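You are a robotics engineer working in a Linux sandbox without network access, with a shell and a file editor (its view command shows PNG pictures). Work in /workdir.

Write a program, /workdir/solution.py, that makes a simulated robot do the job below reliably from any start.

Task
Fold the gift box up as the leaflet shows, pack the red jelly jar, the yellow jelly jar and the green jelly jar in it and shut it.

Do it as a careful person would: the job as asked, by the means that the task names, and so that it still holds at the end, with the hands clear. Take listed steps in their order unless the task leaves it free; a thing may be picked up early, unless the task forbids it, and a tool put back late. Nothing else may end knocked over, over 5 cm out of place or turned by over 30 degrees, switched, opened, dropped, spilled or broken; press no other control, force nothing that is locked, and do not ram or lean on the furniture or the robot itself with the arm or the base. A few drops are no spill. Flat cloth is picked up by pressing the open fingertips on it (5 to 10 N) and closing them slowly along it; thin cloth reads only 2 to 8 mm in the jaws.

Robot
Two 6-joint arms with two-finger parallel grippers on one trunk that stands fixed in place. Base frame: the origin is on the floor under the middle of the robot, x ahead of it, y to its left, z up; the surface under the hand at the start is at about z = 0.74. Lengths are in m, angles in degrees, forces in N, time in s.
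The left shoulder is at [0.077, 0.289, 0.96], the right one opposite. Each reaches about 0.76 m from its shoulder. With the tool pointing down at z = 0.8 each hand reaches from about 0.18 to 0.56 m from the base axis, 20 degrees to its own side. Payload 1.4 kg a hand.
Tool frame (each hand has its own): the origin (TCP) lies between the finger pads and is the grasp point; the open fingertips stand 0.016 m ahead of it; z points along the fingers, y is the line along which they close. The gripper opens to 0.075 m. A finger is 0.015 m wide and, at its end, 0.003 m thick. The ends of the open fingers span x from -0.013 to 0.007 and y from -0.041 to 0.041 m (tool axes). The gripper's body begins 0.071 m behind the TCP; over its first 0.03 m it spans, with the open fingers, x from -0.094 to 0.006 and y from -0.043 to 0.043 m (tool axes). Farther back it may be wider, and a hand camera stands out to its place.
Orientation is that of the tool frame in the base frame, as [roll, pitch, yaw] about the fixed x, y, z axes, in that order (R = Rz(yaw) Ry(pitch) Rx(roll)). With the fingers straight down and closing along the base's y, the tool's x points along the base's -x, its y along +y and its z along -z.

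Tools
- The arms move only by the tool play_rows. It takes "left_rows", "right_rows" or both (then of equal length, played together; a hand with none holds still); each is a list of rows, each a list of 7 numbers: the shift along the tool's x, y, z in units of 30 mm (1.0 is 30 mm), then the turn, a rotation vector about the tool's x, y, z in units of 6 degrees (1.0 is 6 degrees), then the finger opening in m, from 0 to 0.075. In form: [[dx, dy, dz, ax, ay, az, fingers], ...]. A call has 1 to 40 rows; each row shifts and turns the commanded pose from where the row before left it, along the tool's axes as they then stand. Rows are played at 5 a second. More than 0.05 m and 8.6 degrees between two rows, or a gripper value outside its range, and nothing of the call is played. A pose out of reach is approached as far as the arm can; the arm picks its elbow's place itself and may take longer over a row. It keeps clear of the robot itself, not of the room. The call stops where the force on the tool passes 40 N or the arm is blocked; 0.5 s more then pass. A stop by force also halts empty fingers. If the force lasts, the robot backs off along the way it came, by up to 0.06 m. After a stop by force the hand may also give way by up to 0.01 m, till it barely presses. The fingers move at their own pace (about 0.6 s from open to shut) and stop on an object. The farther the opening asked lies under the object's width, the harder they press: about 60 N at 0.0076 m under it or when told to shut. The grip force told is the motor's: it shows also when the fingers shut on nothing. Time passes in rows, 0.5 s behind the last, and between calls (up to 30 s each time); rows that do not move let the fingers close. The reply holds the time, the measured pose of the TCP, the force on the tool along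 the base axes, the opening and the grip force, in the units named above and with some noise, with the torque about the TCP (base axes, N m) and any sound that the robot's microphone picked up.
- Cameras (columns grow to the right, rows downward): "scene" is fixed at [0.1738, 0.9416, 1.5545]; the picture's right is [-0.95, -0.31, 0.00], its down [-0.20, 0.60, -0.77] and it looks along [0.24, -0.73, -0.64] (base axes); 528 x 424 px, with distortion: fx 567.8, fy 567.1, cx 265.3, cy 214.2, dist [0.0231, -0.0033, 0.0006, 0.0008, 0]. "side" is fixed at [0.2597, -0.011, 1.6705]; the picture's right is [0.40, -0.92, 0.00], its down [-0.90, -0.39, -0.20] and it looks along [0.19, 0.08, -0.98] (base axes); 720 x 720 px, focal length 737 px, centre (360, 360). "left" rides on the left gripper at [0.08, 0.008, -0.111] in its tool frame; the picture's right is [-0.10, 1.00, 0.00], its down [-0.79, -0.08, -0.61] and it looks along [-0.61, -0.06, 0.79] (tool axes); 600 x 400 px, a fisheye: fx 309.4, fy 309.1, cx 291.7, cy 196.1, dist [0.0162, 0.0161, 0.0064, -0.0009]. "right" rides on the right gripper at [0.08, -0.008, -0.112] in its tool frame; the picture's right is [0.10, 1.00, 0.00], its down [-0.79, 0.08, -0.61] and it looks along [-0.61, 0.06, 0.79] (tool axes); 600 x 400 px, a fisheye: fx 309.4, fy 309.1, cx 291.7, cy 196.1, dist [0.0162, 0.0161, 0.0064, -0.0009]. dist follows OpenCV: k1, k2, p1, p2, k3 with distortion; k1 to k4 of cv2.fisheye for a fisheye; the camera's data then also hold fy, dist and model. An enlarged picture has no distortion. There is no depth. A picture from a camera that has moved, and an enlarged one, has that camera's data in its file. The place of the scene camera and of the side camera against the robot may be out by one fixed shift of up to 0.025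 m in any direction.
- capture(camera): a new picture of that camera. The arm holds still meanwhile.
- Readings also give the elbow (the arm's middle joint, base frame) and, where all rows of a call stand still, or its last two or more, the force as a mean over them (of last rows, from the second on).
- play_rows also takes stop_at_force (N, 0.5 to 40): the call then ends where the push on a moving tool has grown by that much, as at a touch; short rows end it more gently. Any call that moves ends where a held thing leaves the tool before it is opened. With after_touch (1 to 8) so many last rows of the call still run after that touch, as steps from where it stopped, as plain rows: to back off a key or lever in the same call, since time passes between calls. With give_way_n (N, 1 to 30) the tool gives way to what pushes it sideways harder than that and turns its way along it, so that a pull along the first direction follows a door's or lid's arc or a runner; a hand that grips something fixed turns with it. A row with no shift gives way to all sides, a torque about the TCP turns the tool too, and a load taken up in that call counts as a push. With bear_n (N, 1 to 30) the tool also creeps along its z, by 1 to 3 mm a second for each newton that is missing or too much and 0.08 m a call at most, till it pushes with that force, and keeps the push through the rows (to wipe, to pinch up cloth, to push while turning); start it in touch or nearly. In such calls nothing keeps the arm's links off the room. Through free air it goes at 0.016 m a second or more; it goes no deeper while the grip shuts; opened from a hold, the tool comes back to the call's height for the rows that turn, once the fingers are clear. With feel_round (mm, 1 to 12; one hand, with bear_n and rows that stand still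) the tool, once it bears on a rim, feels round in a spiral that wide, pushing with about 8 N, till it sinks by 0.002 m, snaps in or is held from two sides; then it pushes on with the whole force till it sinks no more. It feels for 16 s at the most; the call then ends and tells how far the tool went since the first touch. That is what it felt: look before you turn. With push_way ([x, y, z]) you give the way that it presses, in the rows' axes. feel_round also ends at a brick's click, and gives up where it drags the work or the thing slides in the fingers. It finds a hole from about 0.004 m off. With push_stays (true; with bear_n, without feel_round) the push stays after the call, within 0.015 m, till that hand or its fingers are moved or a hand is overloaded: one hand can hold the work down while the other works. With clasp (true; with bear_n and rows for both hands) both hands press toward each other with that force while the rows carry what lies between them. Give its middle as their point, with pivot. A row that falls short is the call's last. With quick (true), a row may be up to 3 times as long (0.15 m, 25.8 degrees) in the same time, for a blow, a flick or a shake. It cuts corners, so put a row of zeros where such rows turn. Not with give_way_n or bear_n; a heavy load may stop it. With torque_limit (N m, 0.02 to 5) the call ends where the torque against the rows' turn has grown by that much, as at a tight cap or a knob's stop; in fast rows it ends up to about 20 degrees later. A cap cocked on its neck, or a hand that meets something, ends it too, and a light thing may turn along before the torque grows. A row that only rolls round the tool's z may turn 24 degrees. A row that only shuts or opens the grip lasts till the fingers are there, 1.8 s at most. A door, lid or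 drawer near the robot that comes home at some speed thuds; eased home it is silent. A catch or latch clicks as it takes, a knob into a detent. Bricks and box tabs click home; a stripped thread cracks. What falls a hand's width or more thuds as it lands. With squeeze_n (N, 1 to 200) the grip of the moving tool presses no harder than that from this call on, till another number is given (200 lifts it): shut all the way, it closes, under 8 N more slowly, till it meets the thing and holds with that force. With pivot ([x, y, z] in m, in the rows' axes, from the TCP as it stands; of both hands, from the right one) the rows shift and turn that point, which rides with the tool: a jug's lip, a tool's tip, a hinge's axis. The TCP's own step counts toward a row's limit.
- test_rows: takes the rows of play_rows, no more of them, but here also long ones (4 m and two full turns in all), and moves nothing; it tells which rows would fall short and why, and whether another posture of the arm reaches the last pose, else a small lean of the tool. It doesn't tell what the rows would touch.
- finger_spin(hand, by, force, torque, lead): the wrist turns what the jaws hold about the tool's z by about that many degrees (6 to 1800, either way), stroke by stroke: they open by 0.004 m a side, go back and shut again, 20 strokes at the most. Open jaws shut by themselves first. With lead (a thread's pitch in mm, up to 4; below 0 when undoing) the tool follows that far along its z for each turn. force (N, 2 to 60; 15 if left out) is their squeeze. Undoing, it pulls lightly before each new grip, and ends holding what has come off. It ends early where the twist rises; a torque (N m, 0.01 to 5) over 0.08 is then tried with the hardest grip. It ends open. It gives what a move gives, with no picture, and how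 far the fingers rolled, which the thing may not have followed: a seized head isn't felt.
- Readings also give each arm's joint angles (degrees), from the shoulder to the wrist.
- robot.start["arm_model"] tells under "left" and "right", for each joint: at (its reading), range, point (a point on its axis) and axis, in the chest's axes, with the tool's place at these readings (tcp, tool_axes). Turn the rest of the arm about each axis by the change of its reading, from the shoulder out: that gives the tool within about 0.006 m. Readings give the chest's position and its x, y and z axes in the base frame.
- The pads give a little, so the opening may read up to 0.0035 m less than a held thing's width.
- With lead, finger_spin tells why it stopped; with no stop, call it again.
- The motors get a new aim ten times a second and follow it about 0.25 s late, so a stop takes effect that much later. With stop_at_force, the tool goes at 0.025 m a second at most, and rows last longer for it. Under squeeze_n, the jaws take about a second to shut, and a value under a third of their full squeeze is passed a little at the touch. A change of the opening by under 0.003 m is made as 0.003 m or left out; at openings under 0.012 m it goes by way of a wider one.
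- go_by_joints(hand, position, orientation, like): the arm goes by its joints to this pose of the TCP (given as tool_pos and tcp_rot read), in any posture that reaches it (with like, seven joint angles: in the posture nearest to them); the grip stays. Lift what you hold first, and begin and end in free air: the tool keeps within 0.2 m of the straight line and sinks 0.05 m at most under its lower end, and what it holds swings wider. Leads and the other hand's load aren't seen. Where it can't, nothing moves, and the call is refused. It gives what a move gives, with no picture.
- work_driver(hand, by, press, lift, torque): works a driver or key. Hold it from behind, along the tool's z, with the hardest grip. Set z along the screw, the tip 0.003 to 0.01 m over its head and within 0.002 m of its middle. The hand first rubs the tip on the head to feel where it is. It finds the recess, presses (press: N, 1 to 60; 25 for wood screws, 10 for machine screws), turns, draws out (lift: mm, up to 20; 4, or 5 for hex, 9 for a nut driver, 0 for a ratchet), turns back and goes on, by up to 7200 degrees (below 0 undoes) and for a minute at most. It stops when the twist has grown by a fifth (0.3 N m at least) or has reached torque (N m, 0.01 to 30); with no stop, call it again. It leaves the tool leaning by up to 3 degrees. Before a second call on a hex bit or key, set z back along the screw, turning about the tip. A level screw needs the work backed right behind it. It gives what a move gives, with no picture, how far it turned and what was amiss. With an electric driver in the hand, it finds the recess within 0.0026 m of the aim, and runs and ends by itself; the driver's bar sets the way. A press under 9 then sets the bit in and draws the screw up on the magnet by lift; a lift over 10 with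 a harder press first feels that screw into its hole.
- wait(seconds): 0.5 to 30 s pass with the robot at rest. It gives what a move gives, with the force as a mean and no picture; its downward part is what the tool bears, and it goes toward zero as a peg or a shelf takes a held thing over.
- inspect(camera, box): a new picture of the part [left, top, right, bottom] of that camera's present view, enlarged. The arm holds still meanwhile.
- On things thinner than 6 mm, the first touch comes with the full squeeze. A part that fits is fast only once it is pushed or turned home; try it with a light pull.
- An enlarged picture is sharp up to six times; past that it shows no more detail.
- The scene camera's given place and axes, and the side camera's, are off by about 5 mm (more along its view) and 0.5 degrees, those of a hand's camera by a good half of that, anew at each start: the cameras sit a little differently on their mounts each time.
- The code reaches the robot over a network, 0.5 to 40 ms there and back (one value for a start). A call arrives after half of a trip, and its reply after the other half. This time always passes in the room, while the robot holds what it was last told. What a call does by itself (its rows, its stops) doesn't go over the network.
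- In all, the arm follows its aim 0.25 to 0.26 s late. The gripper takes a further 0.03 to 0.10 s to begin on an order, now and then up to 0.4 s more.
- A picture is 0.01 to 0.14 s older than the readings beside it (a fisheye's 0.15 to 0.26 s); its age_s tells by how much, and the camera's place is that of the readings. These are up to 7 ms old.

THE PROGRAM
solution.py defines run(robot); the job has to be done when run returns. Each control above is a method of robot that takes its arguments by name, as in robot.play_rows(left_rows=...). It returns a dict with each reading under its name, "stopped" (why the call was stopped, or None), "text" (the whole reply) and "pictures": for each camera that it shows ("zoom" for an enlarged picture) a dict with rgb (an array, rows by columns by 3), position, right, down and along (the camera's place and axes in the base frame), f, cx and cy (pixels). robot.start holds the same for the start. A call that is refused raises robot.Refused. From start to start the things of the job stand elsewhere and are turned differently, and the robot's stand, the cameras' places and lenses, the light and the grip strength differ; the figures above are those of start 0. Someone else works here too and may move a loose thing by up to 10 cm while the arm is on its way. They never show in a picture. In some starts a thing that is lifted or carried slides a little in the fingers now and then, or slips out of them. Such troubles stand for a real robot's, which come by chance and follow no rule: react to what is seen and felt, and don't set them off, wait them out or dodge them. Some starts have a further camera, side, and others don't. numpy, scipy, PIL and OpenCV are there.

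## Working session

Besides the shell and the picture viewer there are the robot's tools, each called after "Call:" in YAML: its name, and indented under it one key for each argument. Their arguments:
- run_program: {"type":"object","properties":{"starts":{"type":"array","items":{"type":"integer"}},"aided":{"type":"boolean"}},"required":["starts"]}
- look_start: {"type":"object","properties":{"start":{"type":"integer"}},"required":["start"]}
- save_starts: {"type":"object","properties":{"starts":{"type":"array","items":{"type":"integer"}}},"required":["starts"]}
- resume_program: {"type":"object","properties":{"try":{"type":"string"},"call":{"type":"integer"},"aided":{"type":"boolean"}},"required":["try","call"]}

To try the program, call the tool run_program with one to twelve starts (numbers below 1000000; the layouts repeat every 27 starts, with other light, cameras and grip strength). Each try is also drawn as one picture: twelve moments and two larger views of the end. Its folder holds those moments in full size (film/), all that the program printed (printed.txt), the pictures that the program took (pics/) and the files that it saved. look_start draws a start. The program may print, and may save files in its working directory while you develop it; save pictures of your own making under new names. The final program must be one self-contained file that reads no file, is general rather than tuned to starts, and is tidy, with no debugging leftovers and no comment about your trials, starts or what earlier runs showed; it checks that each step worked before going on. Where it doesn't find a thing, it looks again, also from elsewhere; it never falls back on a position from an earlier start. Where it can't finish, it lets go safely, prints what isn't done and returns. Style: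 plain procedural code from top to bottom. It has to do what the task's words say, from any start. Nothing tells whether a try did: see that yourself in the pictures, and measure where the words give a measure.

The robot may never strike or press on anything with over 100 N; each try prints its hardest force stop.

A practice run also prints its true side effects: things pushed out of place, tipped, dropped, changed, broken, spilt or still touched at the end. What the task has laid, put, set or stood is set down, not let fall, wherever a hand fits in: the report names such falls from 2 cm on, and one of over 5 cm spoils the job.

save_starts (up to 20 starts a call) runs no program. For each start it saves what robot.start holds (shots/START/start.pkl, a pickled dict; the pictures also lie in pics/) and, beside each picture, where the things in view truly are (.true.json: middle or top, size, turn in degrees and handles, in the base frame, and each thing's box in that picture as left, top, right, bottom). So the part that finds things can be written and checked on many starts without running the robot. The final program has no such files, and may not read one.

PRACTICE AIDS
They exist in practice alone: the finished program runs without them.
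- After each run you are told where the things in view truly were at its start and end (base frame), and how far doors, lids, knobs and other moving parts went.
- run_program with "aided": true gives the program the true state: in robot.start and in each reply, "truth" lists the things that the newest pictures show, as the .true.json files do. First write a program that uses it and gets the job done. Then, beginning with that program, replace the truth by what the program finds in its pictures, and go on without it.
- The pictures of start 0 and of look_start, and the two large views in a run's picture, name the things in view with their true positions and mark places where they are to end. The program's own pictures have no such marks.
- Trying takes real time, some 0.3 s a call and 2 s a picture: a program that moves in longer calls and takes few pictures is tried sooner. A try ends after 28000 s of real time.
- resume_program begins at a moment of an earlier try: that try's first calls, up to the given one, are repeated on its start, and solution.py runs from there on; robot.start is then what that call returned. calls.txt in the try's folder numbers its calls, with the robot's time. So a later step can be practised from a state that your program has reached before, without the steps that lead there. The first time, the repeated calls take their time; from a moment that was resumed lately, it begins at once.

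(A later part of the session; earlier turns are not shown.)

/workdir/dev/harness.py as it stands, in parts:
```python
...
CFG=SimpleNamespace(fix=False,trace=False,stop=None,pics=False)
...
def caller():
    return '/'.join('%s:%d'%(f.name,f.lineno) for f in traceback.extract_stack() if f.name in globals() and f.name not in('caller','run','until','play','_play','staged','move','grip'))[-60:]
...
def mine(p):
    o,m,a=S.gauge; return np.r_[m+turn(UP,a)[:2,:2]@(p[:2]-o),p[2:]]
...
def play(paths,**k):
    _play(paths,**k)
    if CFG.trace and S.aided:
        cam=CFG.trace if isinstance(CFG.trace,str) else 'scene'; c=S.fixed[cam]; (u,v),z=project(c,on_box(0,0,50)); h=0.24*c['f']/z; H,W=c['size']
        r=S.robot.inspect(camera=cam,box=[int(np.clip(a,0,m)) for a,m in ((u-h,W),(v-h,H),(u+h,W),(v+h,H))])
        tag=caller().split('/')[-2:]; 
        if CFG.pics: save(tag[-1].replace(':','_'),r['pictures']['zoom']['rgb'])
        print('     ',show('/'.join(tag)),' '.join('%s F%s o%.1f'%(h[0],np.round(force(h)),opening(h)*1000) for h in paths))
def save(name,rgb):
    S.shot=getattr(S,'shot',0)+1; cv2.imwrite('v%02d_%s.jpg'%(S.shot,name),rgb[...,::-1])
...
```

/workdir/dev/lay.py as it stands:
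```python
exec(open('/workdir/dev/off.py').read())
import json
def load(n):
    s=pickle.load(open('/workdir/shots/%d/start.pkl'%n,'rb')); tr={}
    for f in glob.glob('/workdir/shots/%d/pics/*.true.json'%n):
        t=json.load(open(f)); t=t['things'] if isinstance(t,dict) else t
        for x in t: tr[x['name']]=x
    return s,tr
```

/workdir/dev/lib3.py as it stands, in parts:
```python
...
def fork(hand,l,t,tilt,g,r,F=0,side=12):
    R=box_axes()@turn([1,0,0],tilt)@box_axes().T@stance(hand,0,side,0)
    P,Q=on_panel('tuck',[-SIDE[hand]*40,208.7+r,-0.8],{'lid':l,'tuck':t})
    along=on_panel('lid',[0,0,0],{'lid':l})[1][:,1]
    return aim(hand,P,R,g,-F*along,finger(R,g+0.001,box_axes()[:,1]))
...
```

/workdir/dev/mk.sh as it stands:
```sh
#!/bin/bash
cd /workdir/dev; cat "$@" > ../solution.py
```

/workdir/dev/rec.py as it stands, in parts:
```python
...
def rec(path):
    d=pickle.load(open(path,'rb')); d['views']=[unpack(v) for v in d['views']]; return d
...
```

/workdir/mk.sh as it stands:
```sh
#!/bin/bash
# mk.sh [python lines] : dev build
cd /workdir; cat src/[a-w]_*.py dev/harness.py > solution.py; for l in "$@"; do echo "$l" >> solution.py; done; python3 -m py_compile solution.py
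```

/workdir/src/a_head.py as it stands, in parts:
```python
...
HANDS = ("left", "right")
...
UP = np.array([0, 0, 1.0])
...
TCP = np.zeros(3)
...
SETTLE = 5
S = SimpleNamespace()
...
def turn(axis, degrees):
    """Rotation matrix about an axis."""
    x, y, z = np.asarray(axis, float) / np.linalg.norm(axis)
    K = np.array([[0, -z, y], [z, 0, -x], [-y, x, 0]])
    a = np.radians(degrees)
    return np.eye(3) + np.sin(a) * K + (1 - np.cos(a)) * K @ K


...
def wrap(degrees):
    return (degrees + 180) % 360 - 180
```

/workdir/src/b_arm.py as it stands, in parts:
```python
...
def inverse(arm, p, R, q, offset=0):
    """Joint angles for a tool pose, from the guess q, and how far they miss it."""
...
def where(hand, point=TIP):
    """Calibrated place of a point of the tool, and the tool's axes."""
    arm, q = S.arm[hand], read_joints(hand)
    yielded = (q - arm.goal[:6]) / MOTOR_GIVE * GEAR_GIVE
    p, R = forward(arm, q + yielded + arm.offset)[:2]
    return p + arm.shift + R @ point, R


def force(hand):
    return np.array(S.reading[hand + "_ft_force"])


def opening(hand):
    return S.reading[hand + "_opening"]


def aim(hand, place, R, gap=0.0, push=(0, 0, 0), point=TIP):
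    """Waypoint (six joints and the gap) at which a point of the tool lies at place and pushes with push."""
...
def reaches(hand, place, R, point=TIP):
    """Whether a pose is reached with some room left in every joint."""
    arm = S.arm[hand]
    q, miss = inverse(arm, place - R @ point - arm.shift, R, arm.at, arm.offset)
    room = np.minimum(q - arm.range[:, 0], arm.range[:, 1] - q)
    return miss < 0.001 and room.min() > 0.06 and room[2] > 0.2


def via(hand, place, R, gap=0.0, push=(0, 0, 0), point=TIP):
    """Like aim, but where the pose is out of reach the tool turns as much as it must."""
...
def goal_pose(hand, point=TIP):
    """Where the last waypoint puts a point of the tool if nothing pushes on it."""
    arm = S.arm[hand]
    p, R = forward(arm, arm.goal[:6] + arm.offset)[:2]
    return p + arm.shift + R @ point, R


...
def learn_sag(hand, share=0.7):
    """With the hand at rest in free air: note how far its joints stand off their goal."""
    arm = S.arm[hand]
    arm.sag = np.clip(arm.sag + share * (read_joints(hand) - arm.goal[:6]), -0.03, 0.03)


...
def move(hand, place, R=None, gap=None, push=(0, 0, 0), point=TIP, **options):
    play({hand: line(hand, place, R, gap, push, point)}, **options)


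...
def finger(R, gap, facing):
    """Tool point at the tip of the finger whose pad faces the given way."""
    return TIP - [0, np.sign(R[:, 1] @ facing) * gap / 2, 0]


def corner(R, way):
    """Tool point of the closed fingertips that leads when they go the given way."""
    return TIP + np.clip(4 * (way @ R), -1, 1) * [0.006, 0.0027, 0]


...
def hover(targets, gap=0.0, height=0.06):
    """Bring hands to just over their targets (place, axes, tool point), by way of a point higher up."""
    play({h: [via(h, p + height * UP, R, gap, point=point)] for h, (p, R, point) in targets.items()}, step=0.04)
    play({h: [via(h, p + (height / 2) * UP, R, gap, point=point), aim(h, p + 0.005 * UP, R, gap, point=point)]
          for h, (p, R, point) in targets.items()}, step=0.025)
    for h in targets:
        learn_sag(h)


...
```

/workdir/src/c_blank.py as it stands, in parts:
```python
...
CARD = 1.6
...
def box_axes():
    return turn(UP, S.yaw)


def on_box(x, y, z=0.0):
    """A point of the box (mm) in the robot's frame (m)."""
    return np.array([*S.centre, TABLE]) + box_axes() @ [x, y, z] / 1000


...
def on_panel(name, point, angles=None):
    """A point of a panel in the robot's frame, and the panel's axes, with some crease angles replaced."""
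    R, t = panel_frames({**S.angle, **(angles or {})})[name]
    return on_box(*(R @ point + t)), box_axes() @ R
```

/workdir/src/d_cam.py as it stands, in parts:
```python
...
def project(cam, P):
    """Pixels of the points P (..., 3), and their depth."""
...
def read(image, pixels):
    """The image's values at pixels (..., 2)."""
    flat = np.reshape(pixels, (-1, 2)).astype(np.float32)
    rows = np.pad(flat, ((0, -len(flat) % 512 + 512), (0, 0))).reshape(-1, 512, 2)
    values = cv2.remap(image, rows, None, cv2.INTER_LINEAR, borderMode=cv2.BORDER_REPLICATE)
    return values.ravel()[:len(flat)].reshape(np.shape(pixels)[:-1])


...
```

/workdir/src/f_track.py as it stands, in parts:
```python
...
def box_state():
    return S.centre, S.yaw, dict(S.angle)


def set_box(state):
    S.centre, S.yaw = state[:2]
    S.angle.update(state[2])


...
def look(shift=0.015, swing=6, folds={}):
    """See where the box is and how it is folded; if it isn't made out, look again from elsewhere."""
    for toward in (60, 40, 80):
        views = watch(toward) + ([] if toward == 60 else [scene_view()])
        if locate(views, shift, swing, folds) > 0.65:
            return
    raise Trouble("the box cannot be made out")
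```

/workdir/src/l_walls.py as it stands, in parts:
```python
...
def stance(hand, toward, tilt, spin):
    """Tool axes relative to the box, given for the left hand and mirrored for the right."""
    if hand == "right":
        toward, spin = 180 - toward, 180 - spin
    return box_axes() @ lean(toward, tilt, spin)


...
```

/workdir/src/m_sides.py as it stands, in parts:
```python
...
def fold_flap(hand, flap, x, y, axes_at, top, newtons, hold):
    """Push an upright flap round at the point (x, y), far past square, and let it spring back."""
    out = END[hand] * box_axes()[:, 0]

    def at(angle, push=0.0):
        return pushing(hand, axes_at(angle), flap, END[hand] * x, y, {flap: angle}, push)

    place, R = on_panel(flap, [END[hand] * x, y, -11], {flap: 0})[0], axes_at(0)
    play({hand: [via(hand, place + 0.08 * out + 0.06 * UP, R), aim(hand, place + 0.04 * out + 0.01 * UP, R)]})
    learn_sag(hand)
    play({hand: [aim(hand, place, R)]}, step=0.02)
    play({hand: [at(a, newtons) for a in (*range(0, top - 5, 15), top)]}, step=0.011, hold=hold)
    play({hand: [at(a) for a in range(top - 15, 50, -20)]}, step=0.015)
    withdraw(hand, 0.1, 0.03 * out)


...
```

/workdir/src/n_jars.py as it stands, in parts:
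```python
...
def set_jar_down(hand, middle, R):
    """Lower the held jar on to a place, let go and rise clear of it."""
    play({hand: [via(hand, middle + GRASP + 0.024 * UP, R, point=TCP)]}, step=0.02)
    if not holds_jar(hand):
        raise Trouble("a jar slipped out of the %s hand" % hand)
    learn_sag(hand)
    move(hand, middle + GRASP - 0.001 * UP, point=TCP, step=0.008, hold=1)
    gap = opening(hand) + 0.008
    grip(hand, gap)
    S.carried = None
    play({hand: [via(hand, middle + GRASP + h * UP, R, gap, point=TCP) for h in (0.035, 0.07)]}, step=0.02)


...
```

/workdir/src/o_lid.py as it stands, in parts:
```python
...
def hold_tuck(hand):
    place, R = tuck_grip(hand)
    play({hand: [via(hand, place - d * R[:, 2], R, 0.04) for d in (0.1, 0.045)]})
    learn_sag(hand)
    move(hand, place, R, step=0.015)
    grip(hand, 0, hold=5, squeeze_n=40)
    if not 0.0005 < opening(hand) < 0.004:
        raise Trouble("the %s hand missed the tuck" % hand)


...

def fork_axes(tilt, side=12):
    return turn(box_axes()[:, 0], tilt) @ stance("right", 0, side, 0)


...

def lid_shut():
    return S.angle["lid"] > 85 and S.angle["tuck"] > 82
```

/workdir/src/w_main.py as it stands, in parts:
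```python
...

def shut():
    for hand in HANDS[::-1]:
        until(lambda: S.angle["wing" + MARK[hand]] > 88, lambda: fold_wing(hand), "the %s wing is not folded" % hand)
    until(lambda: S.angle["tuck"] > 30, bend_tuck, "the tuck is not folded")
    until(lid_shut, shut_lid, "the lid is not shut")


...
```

View /tmp/s.jpg

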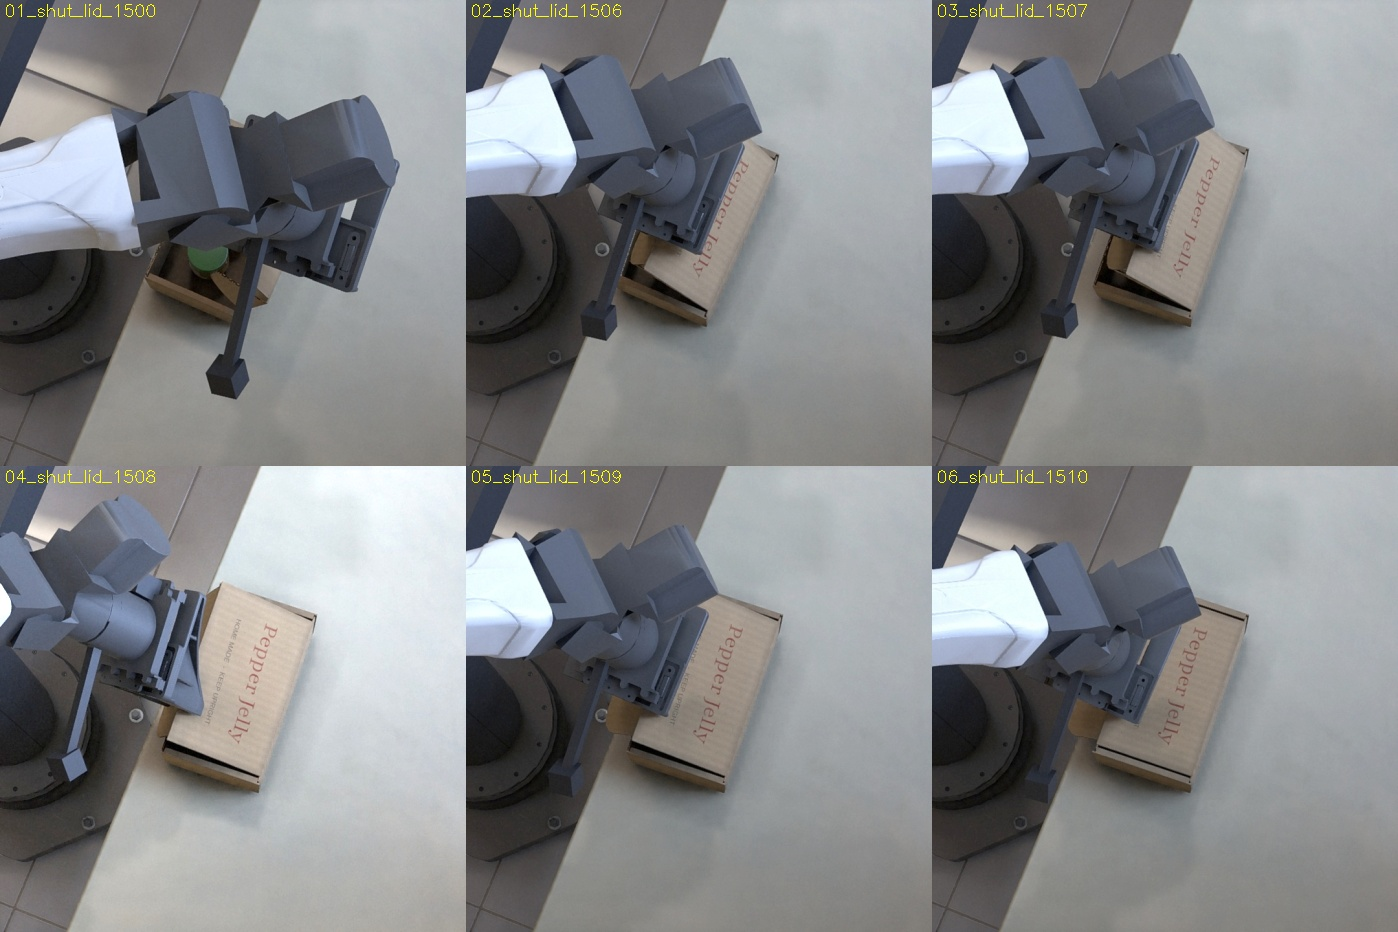

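```bash
cd /workdir; grep -l "lid=8[5-9]\|lid=9\|'lid': 8[5-9]\|'lid': 9" runs/*/printed.txt; for f in $(grep -l "lid=8[5-9]\|lid=9\|'lid': 8[5-9]\|'lid': 9" runs/*/printed.txt | tail -5 | head -4); do echo == $f; tail -22 $f | cut -c1-220; done
```

```text
runs/035_start19/printed.txt
runs/054_start19/printed.txt
runs/067_start19/printed.txt
== runs/035_start19/printed.txt
   landed l box [  6.2 271.1  -1.1] err [1.2 1.2 5.9] [-0.4  0.3  0.4] F [-0.6  2.5  4.5] M [0.0, -0.04, -0.06] open 0.0
   in l box [  5.4 250.9  -0.5] err [-0.9  1.8 -1.4] [0.  0.5 0.2] F [ 2.4  1.8 -1.5] M [-0.03, 0.01, 0.01] open 0.0
>> in front=14 tuck=19 | c [429.1  39.1] yaw 1.1 
   35 l box [  0.9 213.4 109.1] err [-3.7  2.6 -1.9] [0.3 1.2 0.2] F [ 1.9  0.9 -0.8] M [0.01, -0.01, -0.03] open 0.0
>> 35 front=14 back=22 lid=12 tuck=20 | c [429.2  39.1] yaw 1.1 
   85 l box [  1.4  69.5 190.9] err [-3.1  0.  -1.8] [-0.3  1.1  0.6] F [2.1 1.2 0.4] M [0.0, 0.01, -0.02] open 0.0
>> 85 front=14 back=73 lid=12 tuck=22 | c [429.2  39. ] yaw 1.1 
   125 l box [  3.3 -59.5 160.5] err [-1.3 -0.   1.1] [0.5 0.7 0.1] F [-1.9  1.5 -0.4] M [-0.01, -0.04, 0.02] open 0.0
>> 125 front=14 back=115 lid=9 tuck=20 | c [429.2  39.1] yaw 1.1 
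   55 l box [  2.5 166.9 160.7] err [-2.2  2.3  3.6] [-0.2  0.8  0.1] F [-2.4 -1.2 -0.6] M [0.0, 0.05, 0.02] open 0.0
>> 55 front=14 back=52 tuck=16 | c [429.2  39. ] yaw 1.1 
   low l box [ 2.  80.8 54.1] err [-2.6 -2.5 13.3] [-4.3  1.   0.3] F [-2.4  4.   5.8] M [-0.09, -0.32, 0.15] open 0.0
>> low front=14 back=85 lid=-38 tuck=16 | c [429.1  39.2] yaw 1.1 
   122 l box [ 1.7 24.7 39.2] err [-2.9  2.4 -1.6] [0.8 1.  0.3] F [-0.1  1.   1.6] M [0.0, -0.03, -0.03] open 0.0
>> 122 front=14 back=125 lid=-14 tuck=16 | c [429.2  39.1] yaw 1.1 
   alone l box [ 1.8 26.  34.8] err [-3.  -0.9  0.4] [-0.7  1.6  0.1] F [-0.7  0.9  2.2] M [-0.01, 0.03, 0.02] open 0.0
>> alone front=14 back=127 lid=-14 tuck=16 | c [429.1  39. ] yaw 1.2 
   143 l box [ 2.8 14.7 28.3] err [-2.  -0.3  3.3] [-0.6  1.4  0.3] F [-1.9  0.5  3.3] M [0.01, 0.01, 0.01] open 0.0
>> 143 front=14 back=138 lid=-15 tuck=16 | c [430.2  33.3] yaw 1.0 
>> released front=14 back=69 lid=-15 tuck=16 | c [428.3  -7.1] yaw -0.4 
>> out front=14 back=69 lid=-15 tuck=16 | c [428.3  -7. ] yaw -0.4 
== STAGE back try 035_start19 call 173 clock 212.8
== runs/054_start19/printed.txt
>> over tuck=43 | c [419.5  36.8] yaw -91.3 
>> 14,56 back=91 lid=14 tuck=54 | c [419.4  36.7] yaw -91.3 
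>> 22,78 lid=24 tuck=77 | c [419.4  36.8] yaw -91.3 
   bent r box [ 42.5   0.4 118.2] err [-7.1 -2.7  2.1] [0.3 1.1 0.1] F [-1.   0.4  2. ] M [0.01, 0.1, 0.03] open 0.0485
>> 33,113 lid=32 tuck=112 | c [419.8  36.8] yaw -91.1 
   pinch r box [ 40.7  -3.8 113.6] err [ 0.8 -0.9  1.9] [0.2 0.3 0.2] F [1.1 1.2 2. ] M [0.01, 0.02, -0.02] open 0.038
>> pinch lid=34 tuck=114 | c [422.1  36.8] yaw -90.0 
   54 r box [ 41.2 -20.8  92.6] err [ 0.3 -1.2  3.2] [ 0.1 -0.1 -0. ] F [0.3 1.1 1.2] M [-0.01, 0.03, 0.01] open 0.038
>> 54 lid=54 tuck=112 | c [422.   36.8] yaw -90.0 
   in r box [ 40.4 -27.1  77.2] err [-1.2 -0.4  3.2] [ 0.1 -0.2  0.2] F [0.6 1.2 0.4] M [0.04, 0.04, 0.03] open 0.0377
>> in lid=66 | c [422.1  36.8] yaw -90.0 
== STAGE in try 054_start19 call 439 clock 566.8
   rolled r box [ 41.9 -42.2  81.8] err [ 8.4 -0.4  5.3] [ 0.5 -1.8  0.4] F [-0.3 -0.6  1.1] M [-0.04, -0.06, 0.0] open 0.0646
>> rolled lid=69 tuck=104 | c [420.8  36.1] yaw -90.7 
   90 r box [ 41.3 -46.8  57.6] err [5.2 0.2 2. ] [ 0.9 -0.8  0. ] F [ 0.4 -0.3  3.7] M [-0.02, -0.11, 0.02] open 0.0646
>> 90 lid=91 tuck=88 | c [420.8  36. ] yaw -91.0 
   90 r box [ 41.9 -46.7  57.1] err [10.3  2.1  5.7] [ 1.  -2.5  0.4] F [-0.1 -0.6  8.2] M [0.01, -0.32, 0.0] open 0.0646
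>> 90  | c [420.8  36. ] yaw -91.0 
>> free  | c [420.8  36. ] yaw -91.0 
>> shut  | c [420.7  36. ] yaw -90.9 
>> later  | c [420.7  36. ] yaw -90.9 
{'front': 89.1, 'back': 91.3, 'outer-': 89.5, 'front ear-': 89.4, 'outer+': 89.5, 'front ear+': 89.4, 'top-': 86.4, 'back ear-': 89.4, 'back ear+': 89.4, 'top+': 92.8, 'inner-': 92.9, 'wing-': 99.2, 'inner+': 86.4, 'lid'
== runs/067_start19/printed.txt
resumed 064_start19_486 833.6_257.2_391.5_992.8_247.2_-393.5_993.8 833.6_257.2_391.4_992.8_247.2_-393.5_993.6
      shut:1602/shut_lid:1500 bk=90 | c [428.  41.] -91.7 r F[-0. -0.  1.] o69.9
      shut:1602/shut_lid:1506 lid=40 tuck=113 | c [428.  41.] -91.8 r F[-3. -1.  3.] o48.3
      shut:1602/shut_lid:1507 tuck=108 | c [438.  44.] -86.6 r F[ 1.  1. -0.] o36.1
      shut:1602/shut_lid:1508 lid=70 tuck=85 | c [438.  44.] -86.8 r F[0. 1. 0.] o39.3
      shut:1602/shut_lid:1509 lid=74 tuck=58 | c [438.  44.] -86.7 r F[-0. -2.  0.] o54.7
      shut:1602/shut_lid:1510 lid=88 tuck=38 | c [438.  44.] -86.7 r F[ 1.  1. 15.] o64.9
      shut:1602/shut_lid:1512 lid=52 tuck=46 | c [438.  44.] -86.6 r F[ 0. -0. -0.] o64.9
      look:741/watch:731  | c [438.  44.] -86.6 l F[-1.  1. -1.] o74.7 r F[1. 1. 0.] o73.8
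      watch:734/park:314  | c [438.  44.] -86.6 l F[1. 0. 0.] o0.0 r F[ 1. -0. -1.] o0.0
#40 shut_lid  | c [438.  44.] -86.6 |  | err [-1.5 -0.7] -0.3 inner++7 outer-+5 top-+6 sh 0.90 
      @507 t865
```

```bash
cd /workdir; cat > dev/x1.py <<'EOF'
def peek(tag,hand='right'):
    c=S.fixed['scene']; (u,v),z=project(c,on_box(0,0,70)); h=0.17*c['f']/z; H,W=c['size']
    r=S.robot.inspect(camera='scene',box=[int(np.clip(a,0,m)) for a,m in ((u-h,W),(v-h,H),(u+h,W),(v+h,H))])
    if CFG.pics: save(tag.replace(' ','_'),r['pictures']['zoom']['rgb'])
    V=S.true; keep=box_state(); set_box((mine(V.centre),V.yaw+S.gauge[2],V.angle))
    R=where(hand)[1]; out=[]
    for name,sgn in (('tuck',1),('lid',-1)):
        p=where(hand,finger(R,opening(hand)+0.001,sgn*box_axes()[:,1]))[0]; o,Q=on_panel(name,[0,208.7,0]); out.append(np.round(Q.T@(p-o)*1000,1))
    set_box(keep)
    print('%-10s bk%.0f lid%.0f tuck%.0f w%.0f/%.0f c%s %.1f %s near%s far%s F%s o%.1f g%.1f'%(tag,V.angle['back'],V.angle['lid'],V.angle['tuck'],V.angle['wing-'],V.angle['wing+'],np.round(mine(V.centre)*1000),wrap(V.yaw+S.gauge[2]),V.tilt or '',*out,np.round(force(hand)),opening(hand)*1000,S.reading[hand+'_gripper_force']))
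EOF
cat > dev/x2.py <<'EOF'
def on_tuck(lid, tuck, tilt, gap, newtons, side=12, off=(0, 0, 0)):
    R, angles = fork_axes(tilt, side), {"lid": lid, "tuck": tuck}
    place = on_panel("tuck", [40, 208.7+39, -CARD / 2], angles)[0] + box_axes() @ off
    toward_hinge = -on_panel("lid", [0, 0, 0], angles)[1][:, 1]
    w= via("right", place, R, gap, newtons * toward_hinge, finger(R, gap + 0.001, box_axes()[:, 1]))
    if not reaches("right",place,R,finger(R, gap + 0.001, box_axes()[:, 1])): print('unreach',lid,tuck,tilt)
    return w
def shut_lid():
    lid, tuck = S.angle["lid"], S.angle["tuck"]; print(S.angle)
    play({"right": [on_tuck(lid, tuck, 12, 0.07, 0, 20, off)
                    for off in ((0.1, 0.02, 0.055), (0, 0.02, 0.05), (0, 0.015, 0.008))]}, squeeze_n=200)
    learn_sag("right"); peek('over')
    for s in [(lid,tuck,12,0.07,0,20),(lid+11,tuck+5,9,0.07,0.5,16),(6,56,5,0.07,1),(10,66,0,0.07,1.5),(12,78,-4,0.07,2),(13,90,-8,0.065,2.5),(14,102,-12,0.06,3),(15,112,-15,0.055,3.5)]:
        play({"right":[on_tuck(*s)]},step=0.008); peek('%d %d'%s[:2])
    play({"right": [on_tuck(15, 114, -16, 0.046, 3), on_tuck(15, 114, -16, 0.038, 2)]}, step=0.004, hold=4,squeeze_n=8); peek('pinch')
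    for a in (30,46,56,62,67):
        play({"right": [on_tuck(a, 114, a - 31, 0.038, 0)]}, step=0.008); peek('carry %d'%a)
    raise SystemExit
EOF
./mk.sh "CFG.pics=True" "$(cat dev/x1.py dev/x2.py)"
```

```text
(no output)
```

Call:
resume_program:
  try: "064_start19"
  call: 486
  aided: true

```text
start 19: the program ran to its end; ended at 857 s after 30 calls; force stops 0; side effects: gift flap is still touched; gift front is still touched; picture: runs/068_start19/film.png
truly, at the start (base frame, m): gift box middle [0.478, 0.036, 0.741], turned -84.0 degrees; red jelly jar middle [0.467, -0.251, 0.761], turned 82.0 degrees; gift box inside top [0.482, 0.036, 0.742], turned -84.0 degrees; yellow jelly jar middle [0.615, -0.329, 0.761], turned 88.0 degrees; green jelly jar middle [0.62, -0.232, 0.761], turned -156.0 degrees; gift box front wall middle [0.399, 0.027, 0.741], turned to 0.0 degrees (shut 90.0, open 0.0); gift box left front ear middle [0.389, 0.138, 0.741], turned to -0.0 degrees (shut 90.0, open 0.0); gift box right inner wall middle [0.497, -0.145, 0.741], turned to -0.0 degrees (shut 90.0, open 0.0); gift box right front ear middle [0.411, -0.083, 0.741], turned to -0.0 degrees (shut 90.0, open 0.0); gift box right wall top middle [0.493, -0.115, 0.741], turned to -0.0 degrees (shut 90.0, open 0.0); gift box right outer wall middle [0.49, -0.084, 0.741], turned to -0.0 degrees (shut 90.0, open 0.0); gift box left outer wall middle [0.466, 0.155, 0.741], turned to -0.0 degrees (shut 90.0, open 0.0); gift box left wall top middle [0.462, 0.186, 0.741], turned to -0.0 degrees (shut 90.0, open 0.0); gift box left inner wall middle [0.459, 0.216, 0.741], turned to -0.0 degrees (shut 90.0, open 0.0); gift box right back ear middle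 [0.567, -0.066, 0.741], turned to 0.0 degrees (shut 90.0, open 0.0); gift box back wall middle [0.558, 0.044, 0.741], turned to -0.0 degrees (shut 90.0, open 0.0)
truly, at the end (base frame, m): gift box middle [0.418, 0.041, 0.741], turned -91.0 degrees; red jelly jar middle [0.414, 0.087, 0.763], turned 164.0 degrees; gift box inside top [0.422, 0.041, 0.742], turned -91.0 degrees; yellow jelly jar middle [0.411, 0.045, 0.763], turned 180.0 degrees; green jelly jar middle [0.41, 0.002, 0.763], turned -74.0 degrees; gift box tuck flap middle [0.374, 0.042, 0.8], turned to 108.8 degrees (shut 90.0, open 0.0); gift box right lid wing middle [0.413, -0.037, 0.792], turned to 101.3 degrees (shut 90.0, open 0.0); gift box lid middle [0.421, 0.041, 0.812], turned to 74.0 degrees (shut 90.0, open 0.0); gift box right wall top middle [0.417, -0.048, 0.799], turned to 94.6 degrees (shut 90.0, open 0.0); gift box front wall middle [0.367, 0.042, 0.77], turned to 89.6 degrees (shut 90.0, open 0.0); gift box right inner wall middle [0.417, -0.045, 0.77], turned to 84.7 degrees (shut 90.0, open 0.0); gift box right outer wall middle [0.417, -0.05, 0.77], turned to 89.6 degrees (shut 90.0, open 0.0); gift box back wall middle [0.469, 0.04, 0.77], turned to 90.6 degrees (shut 90.0, open 0.0); gift box left lid wing middle [0.416, 0.121, 0.792], turned to 96.7 degrees (shut 90.0, open 0.0); gift box left wall top middle [0.42, 0.13, 0.799], turned to 91.2 degrees (shut 90.0, open 0.0); gift box left inner wall middle [0.42, 0.127, 0.771], turned to 88.1 degrees (shut 90.0, open 0.0)
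truly, parts that move: gift box front wall turns from 90 (shut) to 0 (open) degrees: 0 at the start, 0 to 89.7 on the way, 89.6 at the end; gift box left front ear turns from 90 (shut) to 0 (open) degrees: -0 at the start, -0 to -0 on the way, -0 at the end; gift box right inner wall turns from 90 (shut) to 0 (open) degrees: -0 at the start, -0 to 84.7 on the way, 84.7 at the end; gift box right front ear turns from 90 (shut) to 0 (open) degrees: -0 at the start, -0 to 89.4 on the way, 89.4 at the end; gift box right wall top turns from 90 (shut) to 0 (open) degrees: -0 at the start, -0 to 94.7 on the way, 94.6 at the end; gift box right outer wall turns from 90 (shut) to 0 (open) degrees: -0 at the start, -0 to 89.6 on the way, 89.6 at the end; gift box left outer wall turns from 90 (shut) to 0 (open) degrees: -0 at the start, -0 to 89.5 on the way, 89.5 at the end; gift box left wall top turns from 90 (shut) to 0 (open) degrees: -0 at the start, -0 to 91.3 on the way, 91.2 at the end
4(95.75527838736794), 'inner+': np.float64(91.35576218867061), 'front ear-': np.float64(88.04056599349444), 'back ear-': np.float64(83.01857793554703), 'wing-': np.float64(97.03786521751088), 'outer-': np.float64(94.65753626049789), 'top-': np.float64(96.92510703349535), 'inner-': np.float64(88.1809822186824)}
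unreach -12.48774662180482 39.92577730616486 12
unreach -12.48774662180482 39.92577730616486 12
unreach -12.48774662180482 39.92577730616486 12
over       bk90 lid-14 tuck40 w97/101 c[428.  41.] -91.7  near[ 41.2  49.4 -18.3] far[ 42.5  84.  -44.7] F[-0. -0.  1.] o69.9 g0.1
-12 39     bk90 lid-9 tuck58 w97/101 c[428.  41.] -91.8  near[ 41.3  21.6 -11.8] far[ 41.4  45.3 -54.7] F[0. 1. 1.] o69.9 g0.0
-1 44      bk91 lid-2 tuck54 w97/101 c[428.  41.] -91.9  near[42.7 29.4 -3.4] far[ 42.3  30.3 -48.5] F[1. 1. 1.] o69.9 g0.1
unreach 6 56 5
6 56       bk91 lid8 tuck60 w97/101 c[428.  41.] -92.1  near[42.6 29.4 -0.5] far[ 42.5   9.6 -45.5] F[-0.  0.  0.] o69.9 g0.1
unreach 10 66 0
10 66      bk91 lid15 tuck63 w97/101 c[428.  42.] -91.8  near[43.3 29.1  0.7] far[ 44.   -8.  -41.6] F[-2. -2. -0.] o69.9 g0.0
unreach 12 78 -4
12 78      bk91 lid18 tuck70 w97/101 c[428.  42.] -91.8  near[44.3 28.9  1.3] far[ 45.6 -19.4 -37.5] F[1. 0. 3.] o69.9 g0.5
unreach 13 90 -8
13 90      bk91 lid21 tuck81 w97/101 c[428.  42.] -91.9  near[43.6 29.7  2.3] far[ 45.3 -29.2 -27.4] F[-0.  0.  1.] o64.2 g0.0
unreach 14 102 -12
14 102     bk91 lid23 tuck90 w97/101 c[428.  41.] -91.9  near[40.1 25.6  6.1] far[ 42.1 -39.9 -25.6] F[-2. -0.  2.] o60.3 g0.9
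unreach 15 112 -15
15 112     bk91 lid25 tuck102 w97/101 c[428.  41.] -91.9  near[42.8 29.8  4.7] far[ 44.9 -45.4 -15.9] F[-2. -1.  2.] o55.2 g0.8
unreach 15 114 -16
unreach 15 114 -16
pinch      bk91 lid24 tuck109 w97/101 c[428.  41.] -91.9  near[42.2 29.3  2.7] far[ 43.5 -35.5  -3.4] F[1. 0. 3.] o37.0 g1.5
carry 30   bk91 lid42 tuck113 w97/101 c[428.  41.] -92.0  near[43.5 27.5  2.6] far[ 43.6 -40.9  -1.5] F[-2.  0.  1.] o37.0 g1.1
carry 46   bk91 lid55 tuck112 w97/101 c[429.  42.] -91.5  near[41.8 30.4  0.8] far[ 41.8 -37.9   0.4] F[0. 2. 2.] o37.0 g1.3
carry 56   bk91 lid65 tuck111 w97/101 c[429.  42.] -91.6  near[42.4 31.2  0.5] far[ 42.2 -37.8   1.3] F[-0. -0.  0.] o37.0 g0.6
carry 62   bk91 lid71 tuck110 w97/101 c[430.  42.] -91.5  near[41.5 31.7 -0.2] far[ 41.1 -36.6   2.1] F[-1. -0.  1.] o37.0 g1.4
carry 67   bk91 lid74 tuck109 w97/101 c[432.  43.] -90.7  near[41.4 32.   0.2] far[ 41.2 -34.6   1.1] F[-0. -1.  4.] o36.8 g0.0
```

```bash
cd /workdir; cat dev/rec.py; cat > /tmp/a.py <<'EOF'
import pickle
exec(open('/workdir/dev/rec.py').read())
vars(S).update(pickle.load(open('/workdir/state/064_start19_486.pkl','rb')))
for h in HANDS: S.arm[h].offset*=0; S.arm[h].shift*=0
S.centre=np.array([0.425,0.04]); S.yaw=-90
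def room(place,R,point):
    arm=S.arm['right']; q,miss=inverse(arm,place-R@point,R,arm.at)
    r=np.degrees(np.minimum(q-arm.range[:,0],arm.range[:,1]-q)); return '%s j%d %.0f e%.0f'%('MISS' if miss>.001 else '',r.argmin(),r.min(),r[2])
for x in (40,55):
  for side in (12,20,28):
    print(x,side,end=': ')
    for lid,tuck,tilt,dz in ((-13,40,12,50),(-13,40,12,0),(6,56,5,0),(12,78,-4,0),(14,102,-12,0),(15,114,-16,0),(20,114,-11,0),(63,114,31,0)):
        R=fork_axes(tilt,side); p=on_panel('tuck',[x,246,0],{'lid':lid,'tuck':tuck})[0]+[0,0,dz/1000]
        print(room(p,R,finger(R,.06,box_axes()[:,1])),end=' |')
    print()
print(np.degrees(S.arm['right'].range))
EOF
python3 /tmp/a.py
```

```text
exec(open('/workdir/dev/lay.py').read())
def unpack(v):
    v=dict(v); v['rgb']=cv2.imdecode(v.pop('png'),1)
    if 'mask' in v: v['free']=cv2.imdecode(v.pop('mask'),0).astype(np.float32)
    elif 'seat' in v:
        R=camera_axes(v)@v['seat'][1].T; v['free']=free_of_gripper(v,v['position']-R@v['seat'][0],R,GAP)
    return develop(v)
GAP=0.0
def rec(path):
    d=pickle.load(open(path,'rb')); d['views']=[unpack(v) for v in d['views']]; return d
def find(run,n): return glob.glob('/workdir/runs/%s*/rec_%03d_*.pkl'%(run,n))[0]
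def setstate(st): S.centre=np.array(st['centre']).copy(); S.yaw=st['yaw']; S.angle=dict(st['angle'])
def draw(view,states,scale=1.0,gain=True):
    im=view['rgb'][...,::-1].astype(np.float32); im=(255*np.clip(im/max(60,np.percentile(im,99.5)),0,1)**0.8).astype(np.uint8)
    im[cv2.Canny(np.uint8(view['free']*255),50,100)>0]=(255,0,255)
    im=cv2.resize(im,None,fx=scale,fy=scale,interpolation=cv2.INTER_CUBIC)
    for st,col in states:
        fr=box_frames(st['centre'],st['yaw'],st['angle']); e,t,s=visible_edges(view,fr)
        px,z=project(view,edge_points(fr,e))
        for (u,v),sd in zip(px,s):
            if abs(u)<5000 and abs(v)<5000: cv2.circle(im,(int((u+.5)*scale),int((v+.5)*scale)),1,col if sd else (col[0]//2+100,col[1]//2,col[2]//2+100),-1)
    return im
def now(): return dict(centre=S.centre.copy(),yaw=S.yaw,angle=dict(S.angle))
40 12: MISS j3 0 e3 |MISS j3 8 e23 | j3 7 e30 |MISS j3 0 e20 |MISS j3 5 e23 |MISS j3 0 e10 |MISS j3 2 e23 | j2 66 e66 |
40 20: MISS j3 0 e6 | j3 16 e32 | j3 19 e48 | j3 11 e41 |MISS j3 0 e10 |MISS j3 4 e23 | j3 5 e31 | j2 58 e58 |
40 28:  j3 11 e25 | j3 28 e48 | j3 29 e60 | j3 23 e55 | j3 12 e41 | j3 3 e28 | j3 18 e49 | j2 51 e51 |
55 12: MISS j3 0 e2 |MISS j3 0 e8 | j3 10 e39 | j3 1 e28 |MISS j3 2 e23 |MISS j3 6 e23 |MISS j3 0 e19 | j2 62 e62 |
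55 20: MISS j3 0 e3 | j3 19 e39 | j3 21 e53 | j3 13 e46 | j3 0 e27 |MISS j3 5 e30 | j3 8 e38 | j2 55 e55 |
55 28:  j3 14 e33 | j3 29 e52 | j3 30 e63 | j3 23 e58 | j3 13 e46 | j3 6 e35 | j3 19 e53 | j2 49 e49 |
[[-146.281  171.281]
 [ -86.281  116.281]
 [   3.719  173.281]
 [ -86.281   86.281]
 [   3.719  176.281]
 [-116.281  116.281]]
```

```bash
cd /workdir; python3 - <<'EOF'
import re
def sub(f,a,b,n=1):
    s=open(f).read(); assert s.count(a)>=1,(f,a); open(f,'w').write(s.replace(a,b) if n==0 else s.replace(a,b,n))
sub('src/b_arm.py','for h, (p, R, point) in targets.items()}, step=0.025)','for h, (p, R, point) in targets.items()}, step=0.025, hold=SETTLE)')
sub('src/m_sides.py','aim(hand, place + 0.04 * out + 0.01 * UP, R)]})','aim(hand, place + 0.04 * out + 0.01 * UP, R)]}, hold=SETTLE)')
sub('src/o_lid.py','for d in (0.1, 0.045)]})','for d in (0.1, 0.045)]}, hold=SETTLE)')
sub('src/n_jars.py','GRASP + 0.024 * UP, R, point=TCP)]}, step=0.02)','GRASP + 0.024 * UP, R, point=TCP)]}, step=0.02, hold=SETTLE)')
s=open('src/o_lid.py').read()
i=s.index('def fork_axes'); j=s.index('def lid_shut')
s=s[:i]+'''def fork(tilt, gap, facing):
    """Axes of the right hand astride the lid's top crease, and the lower corner of one fingertip."""
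    R = turn(box_axes()[:, 0], tilt) @ stance("right", 0, 28, 0)
    return R, finger(R, gap + 0.001, facing * box_axes()[:, 1]) + corner(R, -UP) * [1, 0, 0]


def on_tuck(lid, tuck, tilt, gap, newtons=0.0, off=(0, 0, 0)):
    """Waypoint at which the near finger bears on the tuck and pushes it toward the lid's hinge."""
    (R, point), angles = fork(tilt, gap, 1), {"lid": lid, "tuck": tuck}
    place = on_panel("tuck", [40, 245, -CARD / 2], angles)[0] + box_axes() @ off
    return via("right", place, R, gap, -newtons * on_panel("lid", TCP, angles)[1][:, 1], point)


def on_lid(lid, tilt, gap, newtons):
    """Waypoint at which the far finger bears on the lid."""
    R, point = fork(tilt, gap, -1)
    place, Q = on_panel("lid", [40, 172, -CARD / 2], {"lid": lid})
    return aim("right", place, R, gap, newtons * Q[:, 2], point)


def shut_lid():
    """Push the tuck down, pinch it under the lid, guide it in behind the front wall and press the lid home."""
    lid, tuck = S.angle["lid"], S.angle["tuck"]
    play({"right": [on_tuck(lid, tuck, 10, 0.07, 0, off)
                    for off in ((0.1, 0.02, 0.05), (0, 0.02, 0.04), (0, 0.012, 0.008))]}, hold=SETTLE, squeeze_n=200)
    learn_sag("right")
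    stations = [(8, 56, 5, 0.07, 1), (12, 66, 2, 0.07, 1.5), (15, 78, -1, 0.07, 2), (17, 90, -4, 0.065, 2.5),
                (19, 102, -7, 0.06, 3), (21, 112, -9, 0.055, 3.5), (22, 114, -10, 0.046, 3)]
    way = [on_tuck(lid, tuck, 10, 0.07), on_tuck(lid + 10, tuck + 5, 8, 0.07, 0.5)]
    play({"right": way + [on_tuck(*s) for s in stations if sum(s[:2]) > lid + tuck + 20]}, step=0.006)
    play({"right": [on_tuck(22, 114, -10, 0.036, 2)]}, step=0.004, hold=4, squeeze_n=8)
    play({"right": [on_tuck(a, 114, a - 32, 0.036) for a in (32, 42, 52, 58, 64)]}, step=0.008, hold=2)
    play({"right": [on_lid(66, 26, 0.04, 1), on_lid(68, 18, 0.046, 2), on_lid(70, 8, 0.056, 2)]}, step=0.005, squeeze_n=200)
    play({"right": [on_lid(a, 0, 0.065, 3) for a in (72, 78, 84, 90)] + [on_lid(90, 0, 0.065, 8)]},
         step=0.006, hold=30)
    move("right", goal_pose("right")[0] + 0.07 * UP)
    look(shift=0.015, folds={"lid": (90, 0, 95), "tuck": (90, 30, 120)})


'''+s[j:]
open('src/o_lid.py','w').write(s)
EOF
cat > dev/x2.py <<'EOF'
_play2=play
def play(paths,**k):
    _play2(paths,**k)
    if 'shut_lid' in caller() and 'look' not in caller(): peek(caller()[-12:].replace('/','_').replace(':','_'))
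CFG.stop=lambda: True
EOF
./mk.sh "CFG.pics=True" "$(cat dev/x1.py dev/x2.py)"
```

```text
(no output)
```

Call:
resume_program:
  try: "064_start19"
  call: 486
  aided: true

```text
start 19: the program ran to its end; ended at 873 s after 20 calls; force stops 0; side effects: none; picture: runs/069_start19/film.png
truly, at the start (base frame, m): gift box middle [0.478, 0.036, 0.741], turned -84.0 degrees; red jelly jar middle [0.467, -0.251, 0.761], turned 82.0 degrees; gift box inside top [0.482, 0.036, 0.742], turned -84.0 degrees; yellow jelly jar middle [0.615, -0.329, 0.761], turned 88.0 degrees; green jelly jar middle [0.62, -0.232, 0.761], turned -156.0 degrees; gift box front wall middle [0.399, 0.027, 0.741], turned to 0.0 degrees (shut 90.0, open 0.0); gift box left front ear middle [0.389, 0.138, 0.741], turned to -0.0 degrees (shut 90.0, open 0.0); gift box right inner wall middle [0.497, -0.145, 0.741], turned to -0.0 degrees (shut 90.0, open 0.0); gift box right front ear middle [0.411, -0.083, 0.741], turned to -0.0 degrees (shut 90.0, open 0.0); gift box right wall top middle [0.493, -0.115, 0.741], turned to -0.0 degrees (shut 90.0, open 0.0); gift box right outer wall middle [0.49, -0.084, 0.741], turned to -0.0 degrees (shut 90.0, open 0.0); gift box left outer wall middle [0.466, 0.155, 0.741], turned to -0.0 degrees (shut 90.0, open 0.0); gift box left wall top middle [0.462, 0.186, 0.741], turned to -0.0 degrees (shut 90.0, open 0.0); gift box left inner wall middle [0.459, 0.216, 0.741], turned to -0.0 degrees (shut 90.0, open 0.0); gift box right back ear middle [0.567, -0.066, 0.741], turned to 0.0 degrees (shut 90.0, open 0.0); gift box back wall middle [0.558, 0.044, 0.741], turned to -0.0 degrees (shut 90.0, open 0.0)
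truly, at the end (base frame, m): gift box middle [0.416, 0.039, 0.741], turned -92.0 degrees; red jelly jar middle [0.412, 0.086, 0.763], turned 163.0 degrees; gift box inside top [0.42, 0.039, 0.742], turned -92.0 degrees; yellow jelly jar middle [0.409, 0.043, 0.763], turned 179.0 degrees; green jelly jar middle [0.407, 0.001, 0.763], turned -75.0 degrees; gift box left wall top middle [0.419, 0.128, 0.799], turned to 91.2 degrees (shut 90.0, open 0.0); gift box left outer wall middle [0.419, 0.13, 0.77], turned to 89.5 degrees (shut 90.0, open 0.0); gift box left inner wall middle [0.419, 0.125, 0.771], turned to 88.1 degrees (shut 90.0, open 0.0); gift box left lid wing middle [0.418, 0.119, 0.776], turned to 96.6 degrees (shut 90.0, open 0.0); cross bar middle [0.508, 0.639, 0.748], turned 0.0 degrees; gift box right wall top middle [0.412, -0.049, 0.799], turned to 94.6 degrees (shut 90.0, open 0.0); gift box front wall middle [0.364, 0.041, 0.77], turned to 89.1 degrees (shut 90.0, open 0.0); gift box tuck flap middle [0.366, 0.041, 0.769], turned to 88.5 degrees (shut 90.0, open 0.0); gift box right front ear middle [0.383, -0.048, 0.769], turned to 89.4 degrees (shut 90.0, open 0.0); gift box lid middle [0.415, 0.04, 0.797], turned to 91.1 degrees (shut 90.0, open 0.0); gift box right outer wall middle [0.412, -0.051, 0.77], turned to 89.6 degrees (shut 90.0, open 0.0)
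truly, parts that move: gift box front wall turns from 90 (shut) to 0 (open) degrees: 0 at the start, 0 to 89.7 on the way, 89.1 at the end; gift box left front ear turns from 90 (shut) to 0 (open) degrees: -0 at the start, -0 to -0 on the way, -0 at the end; gift box right inner wall turns from 90 (shut) to 0 (open) degrees: -0 at the start, -0 to 84.7 on the way, 84.7 at the end; gift box right front ear turns from 90 (shut) to 0 (open) degrees: -0 at the start, -0 to 89.4 on the way, 89.4 at the end; gift box right wall top turns from 90 (shut) to 0 (open) degrees: -0 at the start, -0 to 94.7 on the way, 94.6 at the end; gift box right outer wall turns from 90 (shut) to 0 (open) degrees: -0 at the start, -0 to 89.6 on the way, 89.6 at the end; gift box left outer wall turns from 90 (shut) to 0 (open) degrees: -0 at the start, -0 to 89.5 on the way, 89.5 at the end; gift box left wall top turns from 90 (shut) to 0 (open) degrees: -0 at the start, -0 to 91.3 on the way, 91.2 at the end
resumed 064_start19_486 833.6_257.2_391.5_992.8_247.2_-393.5_993.8 833.6_257.2_391.4_992.8_247.2_-393.5_993.6
hut_lid_1501 bk90 lid-14 tuck40 w97/101 c[428.  41.] -91.7  near[ 36.1  42.6 -14. ] far[ 36.3  71.1 -48.2] F[-1. -0. -1.] o69.9 g0.1
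hut_lid_1507 bk91 lid23 tuck111 w97/101 c[428.  41.] -92.0  near[34.6 28.4  1.2] far[ 34.8 -38.3 -12.9] F[1. 1. 3.] o46.2 g0.3
hut_lid_1508 bk91 lid21 tuck114 w97/101 c[428.  41.] -92.0  near[33.7 27.9  1. ] far[ 34.1 -31.1  -4.8] F[-1. -2.  2.] o34.3 g2.4
hut_lid_1509 bk91 lid63 tuck114 w97/101 c[430.  42.] -91.0  near[31.7 31.8 -1.2] far[ 32.1 -30.7  -0.5] F[-1. -0.  1.] o34.5 g1.3
hut_lid_1510 bk91 lid65 tuck104 w97/101 c[430.  42.] -90.8  near[ 31.7  23.8 -16.4] far[ 33.1 -38.6  -2.7] F[-1. -1.  2.] o56.1 g0.4
hut_lid_1511 bk91 lid91 tuck88 w97/101 c[429.  41.] -91.7  near[ 37.   -3.5 -28.9] far[ 37.8 -37.3  -0.1] F[2. 1. 5.] o65.3 g0.1
hut_lid_1513 bk91 lid91 tuck88 w97/101 c[429.  41.] -91.9  near[ 45.4 -73.7 -37.7] far[ 46.6 -30.  -68. ] F[ 1. -0. -1.] o65.1 g0.1
#40 shut_lid bk=91 lid=91 tuck=88 | c [429.  41.] -91.8 |  | err [-3.1 -0.6] -0.2 lid+3 tuck-5 frE+-3 inner++7 outer-+5 top-+6 sh 1.00 
      @506 t873
```

```bash
cd /workdir; cat > dev/sub.py <<'EOF'
def sub(f,a,b,n=1):
    f='/workdir/src/'+f; s=open(f).read(); assert s.count(a)>=1,(f,a); open(f,'w').write(s.replace(a,b) if n==0 else s.replace(a,b,n))
def between(f,a,b,new):
    f='/workdir/src/'+f; s=open(f).read(); i=s.index(a); j=s.index(b,i+1) if b else len(s); open(f,'w').write(s[:i]+new+s[j:])
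EOF
python3 - <<'EOF'
exec(open('/workdir/dev/sub.py').read())
sub('o_lid.py','place = on_panel("tuck", [40, 245, -CARD / 2], angles)[0]','place = on_panel("tuck", [40, np.interp(lid, [0, 15], [249.5, 245]), -CARD / 2], angles)[0]')
between('o_lid.py','def lid_shut',None,'''def lid_shut():
    return S.angle["lid"] > 85
''')
sub('o_lid.py','folds={"lid": (90, 0, 95), "tuck": (90, 30, 120)})','folds={"lid": (90, 0, 93), "tuck": (90, 30, 100)})')
sub('w_main.py','''def shut():
    for hand in HANDS[::-1]:''','''def shut():
    for hand in HANDS[::-1]:''')
EOF
./mk.sh
```

```text
(no output)
```

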